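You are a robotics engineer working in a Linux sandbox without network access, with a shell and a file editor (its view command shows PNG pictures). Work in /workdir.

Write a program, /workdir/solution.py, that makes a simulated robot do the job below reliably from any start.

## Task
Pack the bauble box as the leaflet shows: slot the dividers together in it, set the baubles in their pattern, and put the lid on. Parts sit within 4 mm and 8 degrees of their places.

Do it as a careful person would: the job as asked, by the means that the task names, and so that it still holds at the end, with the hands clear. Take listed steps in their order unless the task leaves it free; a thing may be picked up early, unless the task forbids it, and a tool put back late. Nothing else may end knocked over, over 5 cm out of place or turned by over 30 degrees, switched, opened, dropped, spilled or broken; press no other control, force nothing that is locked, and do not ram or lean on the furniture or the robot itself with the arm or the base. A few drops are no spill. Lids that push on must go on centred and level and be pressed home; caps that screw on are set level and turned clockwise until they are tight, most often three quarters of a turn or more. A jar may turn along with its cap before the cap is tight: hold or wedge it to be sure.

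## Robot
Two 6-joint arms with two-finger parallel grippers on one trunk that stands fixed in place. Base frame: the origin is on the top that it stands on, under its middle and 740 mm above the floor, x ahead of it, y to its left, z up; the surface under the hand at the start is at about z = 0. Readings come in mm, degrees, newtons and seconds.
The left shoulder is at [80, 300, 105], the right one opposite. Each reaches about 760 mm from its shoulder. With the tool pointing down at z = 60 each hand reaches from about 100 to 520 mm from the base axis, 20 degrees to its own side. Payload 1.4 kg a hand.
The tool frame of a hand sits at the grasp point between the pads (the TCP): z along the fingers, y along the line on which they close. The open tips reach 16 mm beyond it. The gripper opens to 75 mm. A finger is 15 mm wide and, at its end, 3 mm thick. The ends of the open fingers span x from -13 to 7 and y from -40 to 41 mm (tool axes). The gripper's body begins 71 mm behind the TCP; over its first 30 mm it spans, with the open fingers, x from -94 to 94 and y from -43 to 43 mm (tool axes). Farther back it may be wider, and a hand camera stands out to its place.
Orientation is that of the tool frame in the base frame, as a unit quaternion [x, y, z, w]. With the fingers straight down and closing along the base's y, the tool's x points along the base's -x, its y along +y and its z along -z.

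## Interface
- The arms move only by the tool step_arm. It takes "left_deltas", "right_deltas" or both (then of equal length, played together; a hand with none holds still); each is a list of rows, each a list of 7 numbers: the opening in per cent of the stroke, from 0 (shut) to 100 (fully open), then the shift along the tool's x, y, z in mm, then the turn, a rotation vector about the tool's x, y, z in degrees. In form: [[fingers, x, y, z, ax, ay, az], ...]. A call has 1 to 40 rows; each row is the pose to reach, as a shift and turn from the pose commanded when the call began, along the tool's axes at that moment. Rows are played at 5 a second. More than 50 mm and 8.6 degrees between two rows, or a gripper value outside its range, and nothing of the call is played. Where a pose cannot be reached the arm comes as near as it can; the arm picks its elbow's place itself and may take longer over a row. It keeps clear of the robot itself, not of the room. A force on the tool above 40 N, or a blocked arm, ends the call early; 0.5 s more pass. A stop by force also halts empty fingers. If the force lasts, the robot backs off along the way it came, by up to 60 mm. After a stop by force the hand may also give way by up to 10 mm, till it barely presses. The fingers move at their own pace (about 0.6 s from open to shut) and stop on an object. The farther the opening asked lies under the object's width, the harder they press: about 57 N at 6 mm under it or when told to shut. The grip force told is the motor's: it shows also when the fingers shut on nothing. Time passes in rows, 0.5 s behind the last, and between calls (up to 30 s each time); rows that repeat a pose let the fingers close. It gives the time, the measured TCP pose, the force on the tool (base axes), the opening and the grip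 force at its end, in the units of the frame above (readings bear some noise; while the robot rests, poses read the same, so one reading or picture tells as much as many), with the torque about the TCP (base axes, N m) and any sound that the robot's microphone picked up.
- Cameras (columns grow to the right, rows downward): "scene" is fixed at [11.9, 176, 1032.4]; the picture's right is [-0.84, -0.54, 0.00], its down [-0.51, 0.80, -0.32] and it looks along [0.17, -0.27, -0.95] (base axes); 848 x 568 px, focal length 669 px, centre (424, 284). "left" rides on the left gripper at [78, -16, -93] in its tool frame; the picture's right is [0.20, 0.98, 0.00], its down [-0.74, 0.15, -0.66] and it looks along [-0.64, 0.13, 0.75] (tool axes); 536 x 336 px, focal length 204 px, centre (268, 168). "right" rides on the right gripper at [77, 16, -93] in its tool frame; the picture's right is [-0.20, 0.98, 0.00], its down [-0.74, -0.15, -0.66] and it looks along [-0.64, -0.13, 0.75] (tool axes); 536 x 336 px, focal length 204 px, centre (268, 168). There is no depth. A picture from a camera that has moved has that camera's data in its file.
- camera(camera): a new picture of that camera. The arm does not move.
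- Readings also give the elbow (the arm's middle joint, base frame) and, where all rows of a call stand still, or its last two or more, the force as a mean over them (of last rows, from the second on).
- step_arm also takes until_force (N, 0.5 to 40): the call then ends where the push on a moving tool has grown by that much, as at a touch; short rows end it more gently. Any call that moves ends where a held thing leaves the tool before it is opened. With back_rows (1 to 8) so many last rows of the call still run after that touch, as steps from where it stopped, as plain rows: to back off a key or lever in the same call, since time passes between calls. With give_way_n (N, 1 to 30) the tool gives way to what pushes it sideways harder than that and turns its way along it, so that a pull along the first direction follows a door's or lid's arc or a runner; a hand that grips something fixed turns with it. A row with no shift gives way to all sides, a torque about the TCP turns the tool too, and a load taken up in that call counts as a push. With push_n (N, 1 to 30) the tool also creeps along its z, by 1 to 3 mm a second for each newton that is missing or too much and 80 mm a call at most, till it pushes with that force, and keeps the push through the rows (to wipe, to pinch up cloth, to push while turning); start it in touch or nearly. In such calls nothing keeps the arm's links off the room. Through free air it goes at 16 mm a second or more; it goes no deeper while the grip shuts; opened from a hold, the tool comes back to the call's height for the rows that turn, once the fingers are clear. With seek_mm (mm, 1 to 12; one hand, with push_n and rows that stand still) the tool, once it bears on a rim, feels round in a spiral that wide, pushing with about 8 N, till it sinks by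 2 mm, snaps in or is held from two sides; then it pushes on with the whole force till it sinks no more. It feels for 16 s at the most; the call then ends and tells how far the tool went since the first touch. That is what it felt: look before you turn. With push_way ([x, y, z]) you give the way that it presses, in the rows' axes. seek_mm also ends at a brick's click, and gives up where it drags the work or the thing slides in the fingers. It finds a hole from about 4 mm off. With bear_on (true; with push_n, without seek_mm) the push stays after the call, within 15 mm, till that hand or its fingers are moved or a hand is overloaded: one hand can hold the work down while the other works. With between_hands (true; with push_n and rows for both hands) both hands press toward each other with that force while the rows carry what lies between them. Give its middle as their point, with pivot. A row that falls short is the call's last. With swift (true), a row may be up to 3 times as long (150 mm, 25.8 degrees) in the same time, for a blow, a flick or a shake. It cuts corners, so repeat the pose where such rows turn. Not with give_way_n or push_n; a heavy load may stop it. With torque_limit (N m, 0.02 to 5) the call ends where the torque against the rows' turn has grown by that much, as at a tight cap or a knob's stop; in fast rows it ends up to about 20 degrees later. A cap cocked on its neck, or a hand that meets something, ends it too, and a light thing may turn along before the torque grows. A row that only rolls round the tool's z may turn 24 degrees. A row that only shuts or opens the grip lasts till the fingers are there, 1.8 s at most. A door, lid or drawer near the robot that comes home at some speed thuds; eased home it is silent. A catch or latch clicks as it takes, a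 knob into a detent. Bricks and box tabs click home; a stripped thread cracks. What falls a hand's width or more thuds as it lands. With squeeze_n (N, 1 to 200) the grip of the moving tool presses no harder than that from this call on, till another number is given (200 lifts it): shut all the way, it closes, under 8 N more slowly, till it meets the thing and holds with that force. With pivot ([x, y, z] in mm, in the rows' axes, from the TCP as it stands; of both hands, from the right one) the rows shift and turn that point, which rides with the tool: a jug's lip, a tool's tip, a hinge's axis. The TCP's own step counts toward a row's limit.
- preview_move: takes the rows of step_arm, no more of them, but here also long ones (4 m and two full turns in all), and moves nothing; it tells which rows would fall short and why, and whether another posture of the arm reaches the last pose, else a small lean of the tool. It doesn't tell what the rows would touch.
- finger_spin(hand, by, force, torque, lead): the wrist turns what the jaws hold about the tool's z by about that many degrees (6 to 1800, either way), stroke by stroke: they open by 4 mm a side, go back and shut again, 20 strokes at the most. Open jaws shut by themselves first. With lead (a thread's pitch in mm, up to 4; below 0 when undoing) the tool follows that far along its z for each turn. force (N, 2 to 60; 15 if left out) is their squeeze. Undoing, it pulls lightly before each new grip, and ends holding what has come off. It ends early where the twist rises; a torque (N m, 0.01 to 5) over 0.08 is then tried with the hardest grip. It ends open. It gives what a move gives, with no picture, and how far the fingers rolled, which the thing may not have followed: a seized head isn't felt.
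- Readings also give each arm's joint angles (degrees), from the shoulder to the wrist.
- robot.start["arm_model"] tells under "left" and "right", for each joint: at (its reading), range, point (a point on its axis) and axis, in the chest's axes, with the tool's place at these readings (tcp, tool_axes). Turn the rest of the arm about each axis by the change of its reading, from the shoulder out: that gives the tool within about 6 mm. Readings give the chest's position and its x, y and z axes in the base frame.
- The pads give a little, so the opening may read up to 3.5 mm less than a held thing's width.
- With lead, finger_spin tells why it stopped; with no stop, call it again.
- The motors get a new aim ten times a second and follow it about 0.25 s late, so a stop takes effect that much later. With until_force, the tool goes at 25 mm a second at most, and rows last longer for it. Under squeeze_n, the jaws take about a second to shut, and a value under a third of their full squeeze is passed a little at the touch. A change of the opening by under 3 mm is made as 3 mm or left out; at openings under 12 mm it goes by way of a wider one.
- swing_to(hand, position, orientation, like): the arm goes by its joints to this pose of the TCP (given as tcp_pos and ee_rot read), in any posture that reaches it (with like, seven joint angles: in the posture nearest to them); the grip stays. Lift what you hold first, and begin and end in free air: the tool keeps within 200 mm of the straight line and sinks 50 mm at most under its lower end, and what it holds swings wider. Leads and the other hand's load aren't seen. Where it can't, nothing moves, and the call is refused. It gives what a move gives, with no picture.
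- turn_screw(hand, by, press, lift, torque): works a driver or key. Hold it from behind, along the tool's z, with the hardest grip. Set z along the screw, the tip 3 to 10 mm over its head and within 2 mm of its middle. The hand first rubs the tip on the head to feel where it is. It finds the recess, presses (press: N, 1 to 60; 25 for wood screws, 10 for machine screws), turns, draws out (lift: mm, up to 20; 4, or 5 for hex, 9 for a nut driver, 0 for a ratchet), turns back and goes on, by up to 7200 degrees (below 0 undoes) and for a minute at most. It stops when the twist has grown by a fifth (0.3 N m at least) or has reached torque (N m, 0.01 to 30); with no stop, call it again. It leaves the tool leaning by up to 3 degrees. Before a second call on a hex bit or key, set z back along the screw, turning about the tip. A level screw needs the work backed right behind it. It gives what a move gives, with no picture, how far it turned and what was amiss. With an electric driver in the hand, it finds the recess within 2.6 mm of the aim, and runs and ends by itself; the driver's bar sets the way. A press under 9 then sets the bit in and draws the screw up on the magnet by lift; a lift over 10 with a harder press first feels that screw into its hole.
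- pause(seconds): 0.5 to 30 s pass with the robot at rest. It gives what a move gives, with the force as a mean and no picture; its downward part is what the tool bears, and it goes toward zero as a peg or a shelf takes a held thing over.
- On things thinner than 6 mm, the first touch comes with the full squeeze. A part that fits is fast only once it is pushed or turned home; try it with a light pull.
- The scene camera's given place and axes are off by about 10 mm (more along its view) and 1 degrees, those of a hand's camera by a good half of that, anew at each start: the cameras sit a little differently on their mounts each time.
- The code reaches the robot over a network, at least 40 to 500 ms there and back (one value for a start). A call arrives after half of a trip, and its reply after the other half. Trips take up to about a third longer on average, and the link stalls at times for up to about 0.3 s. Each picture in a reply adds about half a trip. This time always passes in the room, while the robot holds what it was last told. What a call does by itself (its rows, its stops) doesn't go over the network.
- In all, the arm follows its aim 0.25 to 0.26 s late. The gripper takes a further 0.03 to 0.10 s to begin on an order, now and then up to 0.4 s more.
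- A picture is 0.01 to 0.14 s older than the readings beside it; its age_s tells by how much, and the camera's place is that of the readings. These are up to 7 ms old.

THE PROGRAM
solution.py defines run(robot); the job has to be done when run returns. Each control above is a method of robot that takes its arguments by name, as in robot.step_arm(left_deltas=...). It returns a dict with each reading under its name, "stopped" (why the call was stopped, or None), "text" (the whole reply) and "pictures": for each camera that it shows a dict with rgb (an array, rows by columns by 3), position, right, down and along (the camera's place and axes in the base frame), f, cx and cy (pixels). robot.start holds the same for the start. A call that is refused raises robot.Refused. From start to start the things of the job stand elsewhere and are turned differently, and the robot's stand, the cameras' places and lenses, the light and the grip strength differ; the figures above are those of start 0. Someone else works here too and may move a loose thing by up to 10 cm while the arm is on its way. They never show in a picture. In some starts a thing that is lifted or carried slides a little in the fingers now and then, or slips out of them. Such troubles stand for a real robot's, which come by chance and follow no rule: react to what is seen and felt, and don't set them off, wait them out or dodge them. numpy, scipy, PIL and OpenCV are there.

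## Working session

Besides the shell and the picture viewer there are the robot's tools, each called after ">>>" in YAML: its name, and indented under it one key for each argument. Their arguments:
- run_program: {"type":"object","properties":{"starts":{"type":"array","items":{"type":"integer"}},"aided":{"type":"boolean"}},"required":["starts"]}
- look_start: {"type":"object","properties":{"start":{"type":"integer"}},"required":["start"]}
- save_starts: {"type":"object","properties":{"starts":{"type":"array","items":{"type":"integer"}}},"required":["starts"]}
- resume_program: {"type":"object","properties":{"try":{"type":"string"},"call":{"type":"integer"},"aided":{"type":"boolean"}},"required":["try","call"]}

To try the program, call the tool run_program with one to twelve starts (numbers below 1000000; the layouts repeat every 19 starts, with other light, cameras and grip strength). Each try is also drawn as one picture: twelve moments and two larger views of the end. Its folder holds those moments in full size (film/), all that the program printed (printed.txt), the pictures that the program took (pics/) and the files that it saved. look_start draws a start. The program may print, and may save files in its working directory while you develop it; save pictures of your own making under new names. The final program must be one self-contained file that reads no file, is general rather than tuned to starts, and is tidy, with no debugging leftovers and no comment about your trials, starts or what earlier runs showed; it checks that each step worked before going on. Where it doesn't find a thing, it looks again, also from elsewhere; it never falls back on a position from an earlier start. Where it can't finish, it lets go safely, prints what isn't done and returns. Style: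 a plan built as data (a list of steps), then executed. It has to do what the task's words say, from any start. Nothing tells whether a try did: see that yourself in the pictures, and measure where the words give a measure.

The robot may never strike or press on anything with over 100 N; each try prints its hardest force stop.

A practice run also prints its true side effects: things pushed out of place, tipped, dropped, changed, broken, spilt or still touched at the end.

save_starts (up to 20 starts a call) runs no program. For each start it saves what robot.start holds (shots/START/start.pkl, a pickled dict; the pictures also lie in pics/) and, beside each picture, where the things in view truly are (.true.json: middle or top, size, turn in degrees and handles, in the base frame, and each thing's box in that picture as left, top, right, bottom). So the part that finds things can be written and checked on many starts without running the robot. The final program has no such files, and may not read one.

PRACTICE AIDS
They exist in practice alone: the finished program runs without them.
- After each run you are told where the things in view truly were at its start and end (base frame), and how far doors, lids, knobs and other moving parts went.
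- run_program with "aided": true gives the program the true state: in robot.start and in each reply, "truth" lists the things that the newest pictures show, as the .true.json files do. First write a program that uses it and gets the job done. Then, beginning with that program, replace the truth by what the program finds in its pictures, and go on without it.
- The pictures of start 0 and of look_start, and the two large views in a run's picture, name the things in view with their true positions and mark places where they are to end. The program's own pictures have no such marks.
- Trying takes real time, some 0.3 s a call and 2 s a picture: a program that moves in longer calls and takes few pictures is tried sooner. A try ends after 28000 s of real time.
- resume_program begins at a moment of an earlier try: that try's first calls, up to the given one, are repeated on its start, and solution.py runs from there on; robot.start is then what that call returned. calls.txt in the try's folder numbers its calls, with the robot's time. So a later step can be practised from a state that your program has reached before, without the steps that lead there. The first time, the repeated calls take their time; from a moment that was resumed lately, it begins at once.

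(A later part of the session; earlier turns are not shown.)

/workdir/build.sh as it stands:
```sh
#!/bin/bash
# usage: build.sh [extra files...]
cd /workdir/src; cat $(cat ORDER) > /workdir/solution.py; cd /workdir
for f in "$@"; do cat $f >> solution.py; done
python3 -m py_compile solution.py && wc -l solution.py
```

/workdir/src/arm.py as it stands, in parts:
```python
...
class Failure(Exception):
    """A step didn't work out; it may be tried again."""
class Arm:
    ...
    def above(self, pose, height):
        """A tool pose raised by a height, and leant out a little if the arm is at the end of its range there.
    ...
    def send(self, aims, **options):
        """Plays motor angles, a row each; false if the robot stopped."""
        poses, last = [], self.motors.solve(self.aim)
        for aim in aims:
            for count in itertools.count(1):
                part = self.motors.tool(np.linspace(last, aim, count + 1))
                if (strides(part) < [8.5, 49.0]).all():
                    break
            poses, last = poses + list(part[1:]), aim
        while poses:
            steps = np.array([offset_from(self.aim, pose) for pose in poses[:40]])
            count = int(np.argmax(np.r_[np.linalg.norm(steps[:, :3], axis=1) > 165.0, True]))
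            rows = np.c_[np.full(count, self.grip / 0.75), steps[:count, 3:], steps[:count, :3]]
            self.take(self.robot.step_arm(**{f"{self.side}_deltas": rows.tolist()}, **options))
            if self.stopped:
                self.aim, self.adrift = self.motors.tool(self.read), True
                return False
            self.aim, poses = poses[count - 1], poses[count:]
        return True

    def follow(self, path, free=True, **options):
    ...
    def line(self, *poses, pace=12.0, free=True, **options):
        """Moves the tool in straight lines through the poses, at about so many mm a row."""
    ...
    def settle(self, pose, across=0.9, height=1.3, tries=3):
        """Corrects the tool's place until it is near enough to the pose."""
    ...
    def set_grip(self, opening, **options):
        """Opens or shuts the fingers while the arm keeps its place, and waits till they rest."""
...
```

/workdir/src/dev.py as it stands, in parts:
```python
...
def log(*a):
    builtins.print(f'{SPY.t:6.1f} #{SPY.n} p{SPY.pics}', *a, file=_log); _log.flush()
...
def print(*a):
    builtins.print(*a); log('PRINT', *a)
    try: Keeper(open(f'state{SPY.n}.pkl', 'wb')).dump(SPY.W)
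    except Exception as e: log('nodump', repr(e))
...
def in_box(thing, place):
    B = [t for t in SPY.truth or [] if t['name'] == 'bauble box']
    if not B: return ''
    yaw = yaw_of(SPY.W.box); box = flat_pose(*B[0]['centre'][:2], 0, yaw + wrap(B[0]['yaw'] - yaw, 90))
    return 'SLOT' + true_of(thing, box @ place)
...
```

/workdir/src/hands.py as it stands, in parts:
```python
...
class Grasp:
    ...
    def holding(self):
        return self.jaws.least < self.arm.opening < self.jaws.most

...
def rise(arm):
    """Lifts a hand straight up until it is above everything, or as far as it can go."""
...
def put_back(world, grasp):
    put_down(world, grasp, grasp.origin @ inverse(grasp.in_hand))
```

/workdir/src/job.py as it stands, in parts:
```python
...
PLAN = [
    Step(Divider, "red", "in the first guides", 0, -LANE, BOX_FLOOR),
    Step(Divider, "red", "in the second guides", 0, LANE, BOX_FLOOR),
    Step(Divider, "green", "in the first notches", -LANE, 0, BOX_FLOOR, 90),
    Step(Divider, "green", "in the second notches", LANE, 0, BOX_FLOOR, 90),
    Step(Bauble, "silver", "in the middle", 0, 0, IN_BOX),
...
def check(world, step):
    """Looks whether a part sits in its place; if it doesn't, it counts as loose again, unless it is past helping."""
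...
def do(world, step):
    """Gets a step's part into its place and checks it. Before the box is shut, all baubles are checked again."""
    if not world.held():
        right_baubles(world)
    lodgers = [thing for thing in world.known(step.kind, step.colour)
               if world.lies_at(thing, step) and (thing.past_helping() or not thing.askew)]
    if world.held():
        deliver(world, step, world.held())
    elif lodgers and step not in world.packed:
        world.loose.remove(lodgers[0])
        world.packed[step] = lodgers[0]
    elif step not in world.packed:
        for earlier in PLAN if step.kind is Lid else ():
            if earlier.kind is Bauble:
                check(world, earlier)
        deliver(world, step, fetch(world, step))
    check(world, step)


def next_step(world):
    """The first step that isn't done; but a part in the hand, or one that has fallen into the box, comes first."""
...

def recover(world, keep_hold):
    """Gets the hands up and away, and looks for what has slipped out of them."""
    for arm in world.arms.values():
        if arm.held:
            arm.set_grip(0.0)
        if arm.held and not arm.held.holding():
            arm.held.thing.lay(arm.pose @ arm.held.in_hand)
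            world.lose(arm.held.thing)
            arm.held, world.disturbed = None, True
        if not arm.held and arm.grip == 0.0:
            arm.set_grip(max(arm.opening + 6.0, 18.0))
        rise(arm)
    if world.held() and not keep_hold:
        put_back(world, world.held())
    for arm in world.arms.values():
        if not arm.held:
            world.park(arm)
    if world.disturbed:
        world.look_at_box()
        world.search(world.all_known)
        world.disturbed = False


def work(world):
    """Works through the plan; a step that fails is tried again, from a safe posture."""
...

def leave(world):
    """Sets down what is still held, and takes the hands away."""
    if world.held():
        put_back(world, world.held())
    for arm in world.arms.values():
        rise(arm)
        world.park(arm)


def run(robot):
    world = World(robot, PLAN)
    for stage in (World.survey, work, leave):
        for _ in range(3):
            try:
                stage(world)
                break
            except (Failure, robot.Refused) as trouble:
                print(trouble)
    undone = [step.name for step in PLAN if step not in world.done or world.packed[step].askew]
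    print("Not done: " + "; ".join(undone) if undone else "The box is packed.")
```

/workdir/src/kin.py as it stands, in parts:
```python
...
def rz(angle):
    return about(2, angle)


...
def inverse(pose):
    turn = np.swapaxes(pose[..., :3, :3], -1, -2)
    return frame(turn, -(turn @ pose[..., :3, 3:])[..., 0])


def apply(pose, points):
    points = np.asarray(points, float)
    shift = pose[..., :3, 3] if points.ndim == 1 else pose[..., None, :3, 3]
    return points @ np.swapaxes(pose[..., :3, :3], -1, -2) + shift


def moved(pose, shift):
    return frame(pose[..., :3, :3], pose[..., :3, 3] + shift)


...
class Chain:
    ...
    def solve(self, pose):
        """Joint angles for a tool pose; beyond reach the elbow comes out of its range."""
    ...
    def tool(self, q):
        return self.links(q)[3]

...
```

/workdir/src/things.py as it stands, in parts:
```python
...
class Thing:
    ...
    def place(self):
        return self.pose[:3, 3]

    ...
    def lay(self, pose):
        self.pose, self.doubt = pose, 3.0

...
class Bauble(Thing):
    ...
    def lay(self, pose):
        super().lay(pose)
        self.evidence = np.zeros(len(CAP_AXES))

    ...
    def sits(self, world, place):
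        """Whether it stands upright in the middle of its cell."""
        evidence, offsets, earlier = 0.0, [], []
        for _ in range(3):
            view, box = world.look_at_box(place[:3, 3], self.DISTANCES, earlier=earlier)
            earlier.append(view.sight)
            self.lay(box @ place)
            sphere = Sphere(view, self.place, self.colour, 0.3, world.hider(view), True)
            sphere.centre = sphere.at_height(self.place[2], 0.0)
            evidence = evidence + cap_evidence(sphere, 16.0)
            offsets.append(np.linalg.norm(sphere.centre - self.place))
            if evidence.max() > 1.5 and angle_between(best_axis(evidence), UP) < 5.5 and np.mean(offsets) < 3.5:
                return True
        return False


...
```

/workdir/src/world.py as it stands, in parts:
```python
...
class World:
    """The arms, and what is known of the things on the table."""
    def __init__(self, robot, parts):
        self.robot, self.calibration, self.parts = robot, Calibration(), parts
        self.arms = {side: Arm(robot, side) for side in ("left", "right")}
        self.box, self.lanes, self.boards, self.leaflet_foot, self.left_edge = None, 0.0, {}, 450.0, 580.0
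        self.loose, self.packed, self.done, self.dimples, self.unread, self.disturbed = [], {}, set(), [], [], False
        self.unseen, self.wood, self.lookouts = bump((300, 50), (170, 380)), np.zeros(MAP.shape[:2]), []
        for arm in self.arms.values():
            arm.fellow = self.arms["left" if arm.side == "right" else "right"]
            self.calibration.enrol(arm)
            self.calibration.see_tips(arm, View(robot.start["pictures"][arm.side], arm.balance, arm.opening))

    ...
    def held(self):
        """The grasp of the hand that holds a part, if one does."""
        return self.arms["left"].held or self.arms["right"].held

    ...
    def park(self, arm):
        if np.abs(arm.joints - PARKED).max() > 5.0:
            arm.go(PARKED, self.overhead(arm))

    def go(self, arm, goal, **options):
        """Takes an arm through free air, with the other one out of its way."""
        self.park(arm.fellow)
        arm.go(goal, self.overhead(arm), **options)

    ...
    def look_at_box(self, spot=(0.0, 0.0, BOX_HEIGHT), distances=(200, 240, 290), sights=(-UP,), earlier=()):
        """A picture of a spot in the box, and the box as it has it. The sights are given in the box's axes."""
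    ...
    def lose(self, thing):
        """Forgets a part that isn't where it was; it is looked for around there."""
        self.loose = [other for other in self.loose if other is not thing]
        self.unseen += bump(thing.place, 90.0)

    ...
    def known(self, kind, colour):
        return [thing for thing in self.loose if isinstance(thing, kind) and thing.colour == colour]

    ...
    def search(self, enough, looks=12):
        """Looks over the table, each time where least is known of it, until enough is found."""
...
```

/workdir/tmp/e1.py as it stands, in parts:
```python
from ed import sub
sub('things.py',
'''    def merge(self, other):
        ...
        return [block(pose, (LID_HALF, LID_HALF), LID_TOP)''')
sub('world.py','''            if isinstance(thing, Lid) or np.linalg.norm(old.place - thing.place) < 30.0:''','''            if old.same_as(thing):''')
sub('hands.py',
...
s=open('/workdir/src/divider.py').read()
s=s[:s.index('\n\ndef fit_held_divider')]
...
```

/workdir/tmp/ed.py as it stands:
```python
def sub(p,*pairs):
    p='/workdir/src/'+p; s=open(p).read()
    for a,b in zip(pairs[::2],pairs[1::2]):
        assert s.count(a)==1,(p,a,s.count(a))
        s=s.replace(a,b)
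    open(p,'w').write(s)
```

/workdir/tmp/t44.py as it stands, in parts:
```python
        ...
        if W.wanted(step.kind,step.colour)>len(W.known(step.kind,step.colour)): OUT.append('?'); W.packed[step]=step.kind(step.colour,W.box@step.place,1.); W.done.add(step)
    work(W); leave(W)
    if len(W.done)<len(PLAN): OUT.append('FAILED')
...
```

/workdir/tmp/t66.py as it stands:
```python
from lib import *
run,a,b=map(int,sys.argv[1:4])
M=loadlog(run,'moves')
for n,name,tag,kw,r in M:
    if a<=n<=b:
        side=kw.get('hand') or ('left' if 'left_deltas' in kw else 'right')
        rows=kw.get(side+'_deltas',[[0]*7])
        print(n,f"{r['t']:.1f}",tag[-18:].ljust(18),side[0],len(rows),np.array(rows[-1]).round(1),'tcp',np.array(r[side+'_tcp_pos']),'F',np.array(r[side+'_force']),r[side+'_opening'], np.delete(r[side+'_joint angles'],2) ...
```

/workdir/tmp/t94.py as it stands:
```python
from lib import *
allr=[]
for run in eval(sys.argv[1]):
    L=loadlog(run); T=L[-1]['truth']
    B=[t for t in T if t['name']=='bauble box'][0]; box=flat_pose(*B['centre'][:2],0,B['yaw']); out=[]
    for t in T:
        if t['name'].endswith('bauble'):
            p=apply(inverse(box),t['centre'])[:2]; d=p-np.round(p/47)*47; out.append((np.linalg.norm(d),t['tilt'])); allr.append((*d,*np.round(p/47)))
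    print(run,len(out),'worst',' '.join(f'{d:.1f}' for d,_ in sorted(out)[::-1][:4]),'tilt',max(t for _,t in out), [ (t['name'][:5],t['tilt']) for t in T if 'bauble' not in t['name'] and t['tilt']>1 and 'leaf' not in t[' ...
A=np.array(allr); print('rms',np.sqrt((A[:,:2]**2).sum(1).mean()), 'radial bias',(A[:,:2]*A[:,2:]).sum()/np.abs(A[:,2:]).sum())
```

```bash
cd /workdir/tmp; cat ren.sh; python3 t94.py "[4600,4609,4602,4603,4653,4646,4612,4613,4614,4615,4616,4617]"; python3 t66.py 4615 215 222 | cut -c1-250; cat ../src/dev.py
```

```text
#!/bin/bash
# ./ren.sh 021 : links runs/021_startS as runs/21SS (number 21SS) for loadlog
for d in /workdir/runs/$1_start*; do s=${d##*start}; ln -sfn $d /workdir/runs/$((10#$1))$(printf %02d $((s%100)))_l; done
4600 9 worst 2.5 2.4 2.2 1.0 tilt 0 []
4609 9 worst 2.8 2.5 1.4 1.4 tilt 0 [('green', 2)]
4602 9 worst 2.6 2.3 2.2 2.1 tilt 0 []
4603 9 worst 2.2 2.1 2.0 1.6 tilt 0 []
4653 9 worst 3.8 2.5 2.3 2.0 tilt 0 []
4646 9 worst 2.2 1.6 1.2 1.1 tilt 0 []
4612 9 worst 3.7 3.3 2.5 1.7 tilt 0 []
4613 9 worst 2.2 2.2 2.1 1.7 tilt 0 []
4614 9 worst 1.9 1.6 1.5 0.8 tilt 0 []
4615 9 worst 3.1 3.1 2.8 2.4 tilt 0 []
4616 9 worst 1.8 1.4 1.2 1.1 tilt 0 []
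4617 9 worst 2.0 1.7 1.4 1.2 tilt 0 []
rms 1.5964848925098332 radial bias -0.09147950009584206
216 323.2 do/come_down       l 4 [ 0.   4.4  0.  13.9 -0.7 -1.5  0.2] tcp [335.8 176.8 105.1] F [ 2.4 -1.3  0.4] 7.8 
217 325.1 do/come_down       l 5 [ 0.  12.9 -4.4 37.   0.7  1.4 -0. ] tcp [334.5 175.6  70. ] F [ 0.  -0.2  1. ] 0.0 
218 326.3 do/come_down       l 3 [ 0.   5.9 -0.9 14.1  0.   0.7  0.2] tcp [336. 175.  65.] F [ 0.4 -0.1  6.4] 0.0 
219 327.1 do/come_down       l 1 [ 0.  -0.  -0.7  0.   0.4 -0.   0.3] tcp [337.7 173.9  65.6] F [ 1.8 -0.4  6.6] 0.0 
220 327.9 do/come_down       l 1 [ 0.   3.3  0.4 -0.6  0.1  0.8 -0.2] tcp [336.  175.   65.3] F [-1.8  0.7  2.5] 0.0 
221 329.2 do                 l 1 [24.  -9.5  1.2 -8.3 -0.6 -2.1 -0.3] tcp [336.1 174.9  66.1] F [ 0.5 -0.1  1.3] 18.0 
222 330.8 do                 r 1 [0 0 0 0 0 0 0] tcp [ 249.2 -461.6  213. ] F [ 0.3  0.8 -0.8] 75.0 


import pickle, time, builtins, traceback
np.set_printoptions(precision=1, suppress=True, linewidth=200)
_log = None; LAST = {}
def log(*a):
    builtins.print(f'{SPY.t:6.1f} #{SPY.n} p{SPY.pics}', *a, file=_log); _log.flush()
class Keeper(pickle.Pickler):
    def persistent_id(s, o):
        if o is SPY or o is SPY._r: return 'robot'
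        if isinstance(o, type) and globals().get(o.__name__) is o: return 'G:' + o.__name__
        if isinstance(o, Step): return f'S:{PLAN.index(o)}'
        if callable(o) and not isinstance(o, type) and getattr(o, '__name__', '') == 'misses_of': return 'none'
def print(*a):
    builtins.print(*a); log('PRINT', *a)
    try: Keeper(open(f'state{SPY.n}.pkl', 'wb')).dump(SPY.W)
    except Exception as e: log('nodump', repr(e))
class Spy:
    """development only: logs every call"""
    def __init__(s, robot):
        s._r, s.start, s.Refused = robot, robot.start, robot.Refused
        s.truth, s.t, s.last = robot.start.get('truth'), robot.start['t'], robot.start
        s.f = open('log.pkl', 'wb'); s.calls = open('moves.pkl', 'wb'); s.n = 0; s.tags = []; s.W = None; s.pics = 0
    def __getattr__(s, name):
        def call(**kw):
            r = getattr(s._r, name)(**kw); s.n += 1; tag = '/'.join(s.tags[-2:])
            s.t = r.get('t', s.t)
            if name == 'camera':
                s.truth = r.get('truth'); c = kw['camera']; a = s.W.arms.get(c)
                pickle.dump(dict(tag=tag, cam=c, call=s.n, pic=r['pictures'][c], truth=s.truth, read=a and a.read, slack=a and a.slack, tool=a and a.pose,
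                    camera=a and a.pose @ a.mount, given=a and a.given_mount, opening=a and a.opening, box=s.W.box,
                    held=a and a.held and (a.held.thing.name, a.held.in_hand)), s.f); s.f.flush(); s.pics += 1
            elif name != 'preview_move':
                s.last = r
                pickle.dump((s.n, name, tag, kw, {k: v for k, v in r.items() if k not in ('pictures', 'truth')}), s.calls); s.calls.flush()
                extra = [l for l in r['text'].split('\n') if l and not l.startswith(('left_', 'right_', 'chest', 't:', 'stops so far', 'head pan')) and 'joints allow' not in l]
                if extra or r.get('stopped'): log('   !', r.get('stopped'), *extra)
            return r
        return call
def true_of(thing, pose):
    T = [t for t in SPY.truth or [] if thing.NAME in t['name'] and 'box' not in t['name'] and (thing.NAME == 'lid' or thing.colour in t['name'])]
    if not T: return ''
    c = apply(pose, [0, 0, {'divider': 20, 'bauble': 3, 'lid': 21}[thing.NAME]])
    t = min(T, key=lambda t: np.linalg.norm(t['centre'] - c))
    yaw = '' if thing.NAME == 'bauble' else f" dyaw {wrap(yaw_of(pose) - t['yaw'], 90):.1f}"
    return f"| est-true {c - t['centre']} tilt {angle_between(pose[:3, 2], UP):.0f}/{t['tilt']}{yaw}"
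def in_box(thing, place):
    B = [t for t in SPY.truth or [] if t['name'] == 'bauble box']
    if not B: return ''
    yaw = yaw_of(SPY.W.box); box = flat_pose(*B[0]['centre'][:2], 0, yaw + wrap(B[0]['yaw'] - yaw, 90))
    return 'SLOT' + true_of(thing, box @ place)
def spy_on(owner, name, after=None, tag=True):
    f = owner[name] if isinstance(owner, dict) else getattr(owner, name)
    def g(*a, **k):
        if tag: SPY.tags.append(name)
        r = 'EXC'
        try:
            r = f(*a, **k); return r
        finally:
            if tag: SPY.tags.pop()
            if after:
                try: after(r, *a, **k)
                except Exception as e: log('devlog', name, repr(e))
    if isinstance(owner, dict): owner[name] = g
    else: setattr(owner, name, g)
def _box(r, W, view, **k):
    B = [t for t in SPY.truth or [] if t['name'] == 'bauble box']
    if r is None: log('    box not seen')
    elif not B or np.linalg.norm(r[:2, 3] - B[0]['centre'][:2]) > 2 or abs(r[2, 3]) > 1.5: log('    box', r[:3, 3], f'yaw {yaw_of(r):.1f} tilt {angle_between(r[:3, 2], UP):.1f} lanes {W.lanes:.1f}', *[(t['centre'], t['yaw']) for t in B])
def _held(r, g):
    p = g.arm.pose @ g.in_hand; t = g.thing; x = ''
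    if t.NAME == 'divider': x = 'SLID' if g.slid() else ''
    log('    held', f'open {g.arm.opening}', g.in_hand[:3, 3], true_of(t, p), x)
def _line(r, arm, *poses, **k):
    if SPY.tags[-1:] and SPY.tags[-1] in ('slide_home', 'wiggle', 'come_down') and np.abs(arm.pose[:3, 3] - poses[-1][:3, 3]).max() > 3.5: log('      line', SPY.tags[-1], f'z {poses[-1][2, 3]:.0f} miss', arm.pose[:3, 3] - poses[-1][:3, 3], offset_from(poses[-1], arm.pose)[:3], 'F', SPY.last[arm.side + '_force'])
_run = run
def run(robot):
    global SPY, _log
    _log = open('dev.txt', 'w'); SPY = Spy(robot); G = globals()
    init = World.__init__
    def init2(W, *a): SPY.W = W; init(W, *a)
    World.__init__ = init2
    spy_on(Sphere, '__init__', lambda r, s, *a, **k: LAST.update(sphere=s), False)
    spy_on(G, 'best_axis', lambda r, e: LAST.update(axis=f'{angle_between(r, UP):.0f} ev {e.max():.1f}'), False)
    spy_on(World, 'calibrate'); spy_on(World, 'search')
    spy_on(World, 'survey', lambda r, W: [log('known', t.name, t.place, true_of(t, t.pose)) for t in W.loose] + [log('leaflet', W.leaflet_foot, 'left edge', W.left_edge)])
    spy_on(World, 'see_box', _box, False)
    spy_on(World, 'inspect', lambda r, W, t: log('  inspect', t.name, r, t.place, true_of(t, t.pose)))
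    spy_on(G, 'pick', lambda r, W, g: log('  pick', r, g.arm.side, g.thing.name, f'cost {g.cost:.0f} rel {angle_between(g.in_hand[:3, 2], -UP):.0f} open {g.arm.opening}', g.arm.joints))
    spy_on(Grasp, 'look', _held, False)
    spy_on(G, 'bring_over', lambda r, W, g, p: log('  over', r is not None, g.arm.joints)); spy_on(G, 'put_down', lambda r, *a: log('  put_down', r))
    spy_on(G, 'roll_back', lambda r, *a: log('  roll_back', r)); spy_on(G, 'relay', lambda r, *a: log('  relay', r)); spy_on(G, 'come_down', lambda r, arm, pose, *a: log('     down', arm.pose[:3, 3] - pose[:3, 3]))
    spy_on(G, 'empty_dimple', lambda r, v, d: log('    dimple', d, r))
    spy_on(G, 'slide_home', lambda r, *a: log('  slide_home', r)); spy_on(G, 'wiggle'); spy_on(Arm, 'line', _line, False)
    spy_on(Arm, 'press', lambda r, arm, *a: log('      press', r[:3, 3], 'after', arm.pose[:3, 3]))
    for K in (Divider, Bauble, Lid):
        spy_on(K, 'refit', lambda r, t, W, v: log('    refit', r, t.place, true_of(t, t.pose), f'raw {angle_between(best_axis(t.evidence), UP):.0f} ev {t.evidence.max():.2f} ' + ' '.join(f'{getattr(LAST["sphere"], k):.2f}' for k in ('sight', 'support', 'filled')) if t.NAME == 'bauble' else ''), False)
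        spy_on(K, 'sits', lambda r, t, W, p: log('  sits', r, LAST.get('axis') if t.NAME == 'bauble' else t.place, in_box(t, p)))
    def stop(r, W, s):
        if SPY.pics > 220: raise SystemError('too long')
    _note = World.note
    def note(W, v): stop(0, 0, 0); _note(W, v)
    World.note = note
    spy_on(G, 'do', lambda r, W, s: log('STEP', s.name, r)); spy_on(World, 'box_stays', lambda r, W, v: log('    stays', r)); spy_on(G, 'recover', lambda r, *a, **k: log('  recover', r))
    if robot.start['t'] > 50:
        def resumed(W):
            W.calibrate(); T = {}
            for arm in W.arms.values():
                W.go(arm, np.array([10.0, 0, 95, 70, 90, 0])); arm.look(); T.update({(t['name'], tuple(t['centre'])): t for t in SPY.truth})
            SPY.camera(camera='scene'); T.update({(t['name'], tuple(t['centre'])): t for t in SPY.truth})
            B = [t for t in T.values() if t['name'] == 'bauble box'][0]; W.box = flat_pose(*B['centre'][:2], 0, B['yaw']); W.lanes = 1.0
            for step in PLAN:
                c = apply(W.box @ step.place, [0, 0, {'divider': 20, 'bauble': 3, 'lid': 21}[step.kind.NAME]])
                if any(step.kind.NAME in t['name'] and 'box' not in t['name'] and np.linalg.norm(c - t['centre']) < 6 for t in T.values()):
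                    W.packed[step] = step.kind(step.colour, W.box @ step.place, 1.0); W.done.add(step)
            for t in json.load(open(f"/workdir/shots/{int(os.getcwd().split('start')[-1].split('_')[0]) % 19}/pics/000_scene.true.json"))['things']:
                if 'divider' in t['name']: W.loose.append(Divider(t['name'].split()[0], flat_pose(*t['centre'][:2], 6, t['yaw'])))
            W.place_board('red'); W.place_board('green'); W.loose = []
            log('resumed with', len(W.packed), W.boards.keys()); W.search(W.all_known, 8)
        import json, os
        World.survey = resumed
    if robot.start['t'] > 50:
        SPY.start = dict(robot.start); SPY.start['pictures'] = {}
        for c in ('left', 'right'):
            r = robot.camera(camera=c); SPY.start['pictures'][c] = r['pictures'][c]
            for k, v in r.items():
                if k != 'pictures': SPY.start.setdefault(k, v)
        log('start keys', list(SPY.start))
    try: _run(SPY)
    except Exception: print(traceback.format_exc())
    builtins.print('end t', SPY.t, 'pics', SPY.pics)
```

```bash
cd /workdir; for s in 53 112 115 46; do echo == $s; python3 - <<EOF
import re,numpy as np
L=open('runs/046_start$s/dev.txt').read().split('\n')
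for i,l in enumerate(L):
    m=re.search(r'sits \w+ \d+ ev .* est-true \[(.*?)\]',l)
    if m and 'over' in ' '.join(L[max(0,i-5):i]):
        d=np.array(m.group(1).split(),float)
        if np.hypot(*d[:2])>2.6: print('\n'.join(x[:170] for x in L[i-7:i+2])); print()
EOF
done
```

```text
== 53
 477.6 #307 p63     held open 7.8 [ 8.3 -0.3 35.1] | est-true [-0.  -0.2  0.2] tilt 0/0 
 479.7 #308 p63   pick None right the gold bauble cost 4 rel 21 open 7.8 [ 23.   -0.6 106.3  54.8  90.5   2.8]
 482.3 #310 p64     held open 7.8 [ 8.5 -0.3 35.4] | est-true [-0.   1.5 -0.3] tilt 0/0 
 482.3 #310 p64     box [371.9 136.1  -0.2] yaw 9.9 tilt 0.2 lanes 1.7 ([372.0, 134.0, 27.0], -170.0)
 482.3 #310 p64   over True [52.1 43.5 45.5 70.9 89.7  2.5]
 484.0 #311 p64       line come_down z 101 miss [ 0.7  0.5 -5.5] [ 0.1  0.3 -0.2] F [5.0, 6.4, 2.2]
 489.1 #316 p64      down [0.2 1.1 0. ]
 497.1 #321 p65   sits True 1 ev 3.0 SLOT| est-true [-0.8 -3.3  0. ] tilt 0/0
 497.1 #321 p65 STEP gold bauble at the fourth side None

== 112
== 115
 382.9 #257 p51      down [-0.8  0.3 -1. ]
 385.3 #261 p52     held open 7.8 [ 4.3 -0.2 36.1] | est-true [-0.2 -0.5 -0.5] tilt 1/0 
 387.5 #262 p52   pick None right the gold bauble cost 2 rel 16 open 7.8 [23.8  8.8 96.8 61.1 90.4  3.7]
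 390.1 #264 p53     held open 7.8 [ 5.1 -0.5 36.3] | est-true [0.3 0.  0.1] tilt 0/1 
 390.1 #264 p53   over True [62.1 42.1 47.7 75.  88.4 -0.4]
 393.4 #266 p53       line come_down z 69 miss [-0.2  0.1 -4.4] [-0.   0.7  0. ] F [2.8, 3.4, 0.1]
 397.1 #270 p53      down [ 0.2  0.6 -0.7]
 405.1 #275 p54   sits True 1 ev 2.6 SLOT| est-true [-0.4 -3.1  0. ] tilt 0/0
 405.1 #275 p54 STEP gold bauble at the third side None

 421.3 #286 p57      down [-0.5  0.7  0.6]
 423.8 #290 p58     held open 8.1 [ 5.8 -0.2 35.5] | est-true [-0.3 -1.6 -1.2] tilt 1/0 
 426.2 #291 p58   pick None right the gold bauble cost 5 rel 16 open 8.1 [ 54.2 -34.2 129.2  72.6  95.3  23.5]
 429.5 #293 p59     held open 8.1 [ 5.6 -0.  35.6] | est-true [ 0.7 -0.9  0.1] tilt 6/7 
 429.5 #293 p59     box [305.7 148.2  -0.6] yaw 43.4 tilt 0.2 lanes 1.7 ([304.0, 147.0, 27.0], -137.0)
 429.5 #293 p59   over True [55.8 44.3 45.6 69.  89.7  2.9]
 435.5 #298 p59      down [ 0.4 -0.2  0.5]
 443.9 #303 p60   sits True 2 ev 2.1 SLOT| est-true [-1.9 -2.4  0. ] tilt 0/0
 443.9 #303 p60 STEP gold bauble at the fourth side None

 560.9 #383 p77     refit True [ 296.  -164.6   29.9] | est-true [ 2.  -0.6 -0.1] tilt 0/0 raw 0 ev 3.86 1.00 0.95 0.94
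 566.0 #387 p77      down [ 0.  -0.1  0.4]
 568.1 #390 p78     held open 7.9 [ 7.9  0.4 35.1] | est-true [ 1.4 -1.   1. ] tilt 0/0 
 570.4 #391 p78   pick None left the red bauble cost 4 rel 25 open 7.9 [64.  45.5 43.1 66.6 90.6  4.1]
 573.4 #393 p79     held open 7.9 [ 8.6  0.4 35.3] | est-true [ 1.3 -0.2  0.7] tilt 1/1 
 573.4 #393 p79   over True [ 27.2   0.5 107.4  48.4  89.2   0.4]
 577.6 #396 p79      down [-0.6  0.  -0.9]
 584.8 #401 p80   sits True 2 ev 3.3 SLOT| est-true [ 2.4 -1.3  0. ] tilt 0/0
 584.8 #401 p80 STEP red bauble in the fourth corner None

== 46
 456.7 #285 p61       line come_down z 77 miss [ 0.1  0.7 -4.1] [0.1 0.5 0.2] F [-3.8, 6.5, -1.6]
 462.2 #291 p61      down [ 0.4 -0.5  0.8]
 464.5 #294 p62     held open 7.7 [11.6  0.9 35.9] | est-true [ 2.4 -2.   1.3] tilt 1/5 
 466.8 #295 p62   pick None left the gold bauble cost 7 rel 32 open 7.7 [57.4 45.5 47.7 53.  85.4 -0.5]
 469.6 #297 p63     held open 7.7 [11.7  0.8 35.3] | est-true [ 1.2 -0.8 -0.5] tilt 0/4 
 469.6 #297 p63   over True [ 23.5   1.4 107.4  40.9  87.5   1.8]
 475.0 #301 p63      down [-0.5  0.  -0.3]
 486.4 #310 p66   sits False 1 ev 7.0 SLOT| est-true [3.9 0.5 0. ] tilt 0/0
 486.4 #310 p66 STEP gold bauble at the fourth side EXC
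```

```bash
cd /workdir/tmp; python3 - <<'EOF'
from ed import sub
sub('things.py','np.mean(offsets) < 3.5','np.mean(offsets) < 3.4')
sub('arm.py','''                self.aim, self.adrift = self.motors.tool(self.read), True
                return False
''','''                self.aim, self.adrift = self.motors.tool(self.read), True
                if self.held and "left the tool" in self.stopped:
                    raise Failure(f"{self.held.thing.name} has slipped out")
                return False
''')
sub('job.py','''        for earlier in PLAN if step.kind is Lid else ():
            if earlier.kind is Bauble:
                check(world, earlier)
''','''        if step.kind is Lid and not any(world.in_box(lid.place) for lid in world.known(Lid, step.colour)):
            for earlier in PLAN:
                if earlier.kind is Bauble:
                    check(world, earlier)
''',
'''def recover(world, keep_hold):
    """Gets the hands up and away, and looks for what has slipped out of them."""
    for arm in world.arms.values():
        if arm.held:
            arm.set_grip(0.0)
        if arm.held and not arm.held.holding():
            arm.held.thing.lay(arm.pose @ arm.held.in_hand)
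            world.lose(arm.held.thing)
            arm.held, world.disturbed = None, True
        if not arm.held and arm.grip == 0.0:
''','''def note_slip(world, grasp):
    """A part that has slipped out over its place is checked like one that was set in; any other has to be found."""
    step, thing = next_step(world), grasp.thing
    thing.lay(grasp.arm.pose @ grasp.in_hand)
    grasp.arm.held = None
    if np.linalg.norm((thing.place - apply(world.box, step.place[:3, 3]))[:2]) < 12.0:
        world.packed[step] = thing
    else:
        world.lose(thing)
        world.disturbed = True


def clear_hands(world, keep_hold=False):
    """Gets the hands up and away, and sets down what they hold unless it is to be kept."""
    for arm in world.arms.values():
        if arm.held:
            arm.set_grip(0.0)
        if arm.held and not arm.held.holding():
            note_slip(world, arm.held)
        if not arm.held and arm.grip == 0.0:
''',
'''            world.park(arm)
    if world.disturbed:
''','''            world.park(arm)


def recover(world, keep_hold):
    """Goes to a safe posture, and looks for what has slipped out of the hands."""
    clear_hands(world, keep_hold)
    if world.disturbed:
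''',
'''def leave(world):
    """Sets down what is still held, and takes the hands away."""
    if world.held():
        put_back(world, world.held())
    for arm in world.arms.values():
        rise(arm)
        world.park(arm)


''','','(World.survey, work, leave)','(World.survey, work, clear_hands)')
EOF
sed -i 's/work(W); leave(W)/work(W); clear_hands(W)/' t44.py; sed -n '/^def do(/,$p' ../src/job.py
```

```text
def do(world, step):
    """Gets a step's part into its place and checks it. Before the box is shut, all baubles are checked again."""
    if not world.held():
        right_baubles(world)
    lodgers = [thing for thing in world.known(step.kind, step.colour)
               if world.lies_at(thing, step) and (thing.past_helping() or not thing.askew)]
    if world.held():
        deliver(world, step, world.held())
    elif lodgers and step not in world.packed:
        world.loose.remove(lodgers[0])
        world.packed[step] = lodgers[0]
    elif step not in world.packed:
        if step.kind is Lid and not any(world.in_box(lid.place) for lid in world.known(Lid, step.colour)):
            for earlier in PLAN:
                if earlier.kind is Bauble:
                    check(world, earlier)
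        deliver(world, step, fetch(world, step))
    check(world, step)


def next_step(world):
    """The first step that isn't done; but a part in the hand, or one that has fallen into the box, comes first."""
    steps = [step for step in PLAN if step not in world.done]
    strays = [thing for thing in world.loose if world.in_box(thing.place)]
    for thing in [world.held().thing] if world.held() else strays:
        own = [step for step in steps if isinstance(thing, step.kind) and step.colour == thing.colour]
        if own and steps[0].kind is own[0].kind and steps[0] not in world.packed:
            return min(own, key=lambda step: not world.lies_at(thing, step))
    return steps[0]


def note_slip(world, grasp):
    """A part that has slipped out over its place is checked like one that was set in; any other has to be found."""
    step, thing = next_step(world), grasp.thing
    thing.lay(grasp.arm.pose @ grasp.in_hand)
    grasp.arm.held = None
    if np.linalg.norm((thing.place - apply(world.box, step.place[:3, 3]))[:2]) < 12.0:
        world.packed[step] = thing
    else:
        world.lose(thing)
        world.disturbed = True


def clear_hands(world, keep_hold=False):
    """Gets the hands up and away, and sets down what they hold unless it is to be kept."""
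    for arm in world.arms.values():
        if arm.held:
            arm.set_grip(0.0)
        if arm.held and not arm.held.holding():
            note_slip(world, arm.held)
        if not arm.held and arm.grip == 0.0:
            arm.set_grip(max(arm.opening + 6.0, 18.0))
        rise(arm)
    if world.held() and not keep_hold:
        put_back(world, world.held())
    for arm in world.arms.values():
        if not arm.held:
            world.park(arm)


def recover(world, keep_hold):
    """Goes to a safe posture, and looks for what has slipped out of the hands."""
    clear_hands(world, keep_hold)
    if world.disturbed:
        world.look_at_box()
        world.search(world.all_known)
        world.disturbed = False


def work(world):
    """Works through the plan; a step that fails is tried again, from a safe posture."""
    failures, in_a_row = collections.Counter(), 0
    while len(world.boards) == 2 and len(world.done) < len(PLAN) and max(failures.values(), default=0) < TRIES:
        step = next_step(world)
        try:
            if in_a_row:
                recover(world, keep_hold=in_a_row % 3 > 0)
                step = next_step(world)
            do(world, step)
            in_a_row = 0
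        except (Failure, world.robot.Refused) as trouble:
            print(f"{step.name}: {trouble}")
            failures[step], in_a_row = failures[step] + 1, in_a_row + 1


def run(robot):
    world = World(robot, PLAN)
    for stage in (World.survey, work, clear_hands):
        for _ in range(3):
            try:
                stage(world)
                break
            except (Failure, robot.Refused) as trouble:
                print(trouble)
    undone = [step.name for step in PLAN if step not in world.done or world.packed[step].askew]
    print("Not done: " + "; ".join(undone) if undone else "The box is packed.")
```

```bash
cd /workdir; grep -l "left the tool" runs/0[0-9][0-9]_start*/dev.txt; grep -h -B3 -A3 "left the tool\|slipped out" runs/0[2-4][0-9]_start*/dev.txt | cut -c1-200 | head -70; ls -d runs/0[2-4][0-9]_start* | wc -l
```

```text
runs/012_start8/dev.txt
runs/022_start25/dev.txt
runs/046_start115/dev.txt
 448.7 #268 p67      down [ 0.5  0.5 -0.7]
 451.2 #271 p68     held open 7.8 [ 6.5  0.6 35. ] | est-true [ 1.4  0.5 -0.4] tilt 0/1 
 453.6 #272 p68   pick None left the red bauble cost 0 rel 20 open 7.8 [41.4 14.6 89.4 56.5 89.9  1.4]
 455.7 #273 p68    ! stopped in row 5 (left hand): the held thing left the tool; the commanded pose is now the measured one heard: thud stopped in row 5 (left hand): the held thing left the tool; the 
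 455.7 #273 p68   over True [ 33.7 -11.1 101.6  58.1  89.5   0.1]
 455.7 #273 p68 STEP red bauble in the first corner EXC
 455.7 #273 p68 PRINT red bauble in the first corner: the left arm stopped: stopped in row 5 (left hand): the held thing left the tool; the commanded pose is now the measured one
 466.2 #280 p70   recover None
 469.0 #282 p71     refit True [357.3  71.2  33.9] | est-true [ 1.8 -0.4 -0.5] tilt 31/31 raw 31 ev 2.17 True 0.77 0.93 0.84
 469.0 #282 p71   inspect the red bauble True [357.3  71.2  33.9] | est-true [ 1.8 -0.4 -0.5] tilt 31/31
--
 319.3 #213 p42   pick None left the gold bauble cost 0 rel 16 open 7.8 [55.4 26.7 72.2 66.9 90.4  5.2]
 321.5 #215 p43     held open 7.8 [ 5.5  0.  35.5] | est-true [0.5 0.1 0.4] tilt 0/0 
 321.5 #215 p43   over True [ 24.1   0.6 104.7  60.5  88.6  -2.6]
 325.1 #217 p43    ! stopped in row 5 (left hand): the held thing left the tool; the commanded pose is now the measured one stopped in row 5 (left hand): the held thing left the tool; the commanded po
 326.3 #218 p43       line come_down z 58 miss [ 1.4 -0.3  3.8] [-0.1 -0.5 -0.2] F [0.4, -0.1, 6.4]
 327.9 #220 p43      down [ 1.3 -0.5  4.1]
 335.4 #226 p44   sits True 2 ev 2.5 SLOT| est-true [ 1.4 -0.9  0. ] tilt 0/0
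93
```

```bash
cd /workdir/tmp; python3 - <<'EOF'
from ed import sub
sub('job.py','''        if step.kind is Lid and not any(world.in_box(lid.place) for lid in world.known(Lid, step.colour)):
            for earlier in PLAN:
                if earlier.kind is Bauble:
                    check(world, earlier)
''','''        if step.kind is Lid and not world.ready_to_shut:
            for earlier in PLAN:
                if earlier.kind is Bauble:
                    check(world, earlier)
            world.ready_to_shut = True
''','''        world.look_at_box()
        world.search(world.all_known)
        world.disturbed = False
''','''        world.disturbed = False
        world.look_at_box()
        world.search(world.all_known)
''')
sub('world.py','''        self.loose, self.packed, self.done, self.dimples, self.unread, self.disturbed = [], {}, set(), [], [], False
''','''        self.loose, self.packed, self.done, self.dimples, self.unread = [], {}, set(), [], []
        self.disturbed = self.ready_to_shut = False
''')
EOF
cat > ../src/inj.py <<'EOF'


# development only: lets parts fall on purpose, to practise the recovery
import os
_S = int(os.getcwd().split('start')[-1].split('_')[0]); _rng = np.random.default_rng(_S)
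_bring = bring_over; _INJ = {5: 'own', 7: 'near', 10: 'near', 11: 'far', 13: ('own', 'near', 'far')[_S % 3]}
if _S % 2: _INJ[2] = 'low'
def bring_over(world, grasp, place):
    k = [i for i, s in enumerate(PLAN) if s.place is place][0]
    how = _INJ.pop(k, None); arm = grasp.arm; here = arm.pose
    put = _bring(world, grasp, place)
    if how is None or put is None: return put
    try:
        if how == 'near': arm.line(moved(arm.pose, rz(_rng.random() * 360) @ [_rng.uniform(20, 45), 0, 0]))
        if how == 'far': world.go(arm, arm.chain.solve(here) * 0.6 + 0.4 * arm.joints)
        if how == 'low': arm.line(arm.above(put, 55.0)); arm.settle(arm.above(put, 55.0), 0.6, 2.5, 4); arm.line(arm.above(put, 36.0), pace=4, free=False)
    except Failure as e: log('INJ!', e)
    log('INJ!', how, grasp.thing.name, (arm.pose @ grasp.in_hand)[:3, 3], apply(inverse(world.box), (arm.pose @ grasp.in_hand)[:3, 3]))
    arm.set_grip(grasp.jaws.release); arm.robot.pause(seconds=1.0); arm.set_grip(0.0)
    raise Failure('injected slip')
EOF
cd ..; sed -i 's/SPY.pics > 220/SPY.pics > 300/' src/dev.py; ./build.sh src/dev.py src/inj.py
```

```text
2633 solution.py
```

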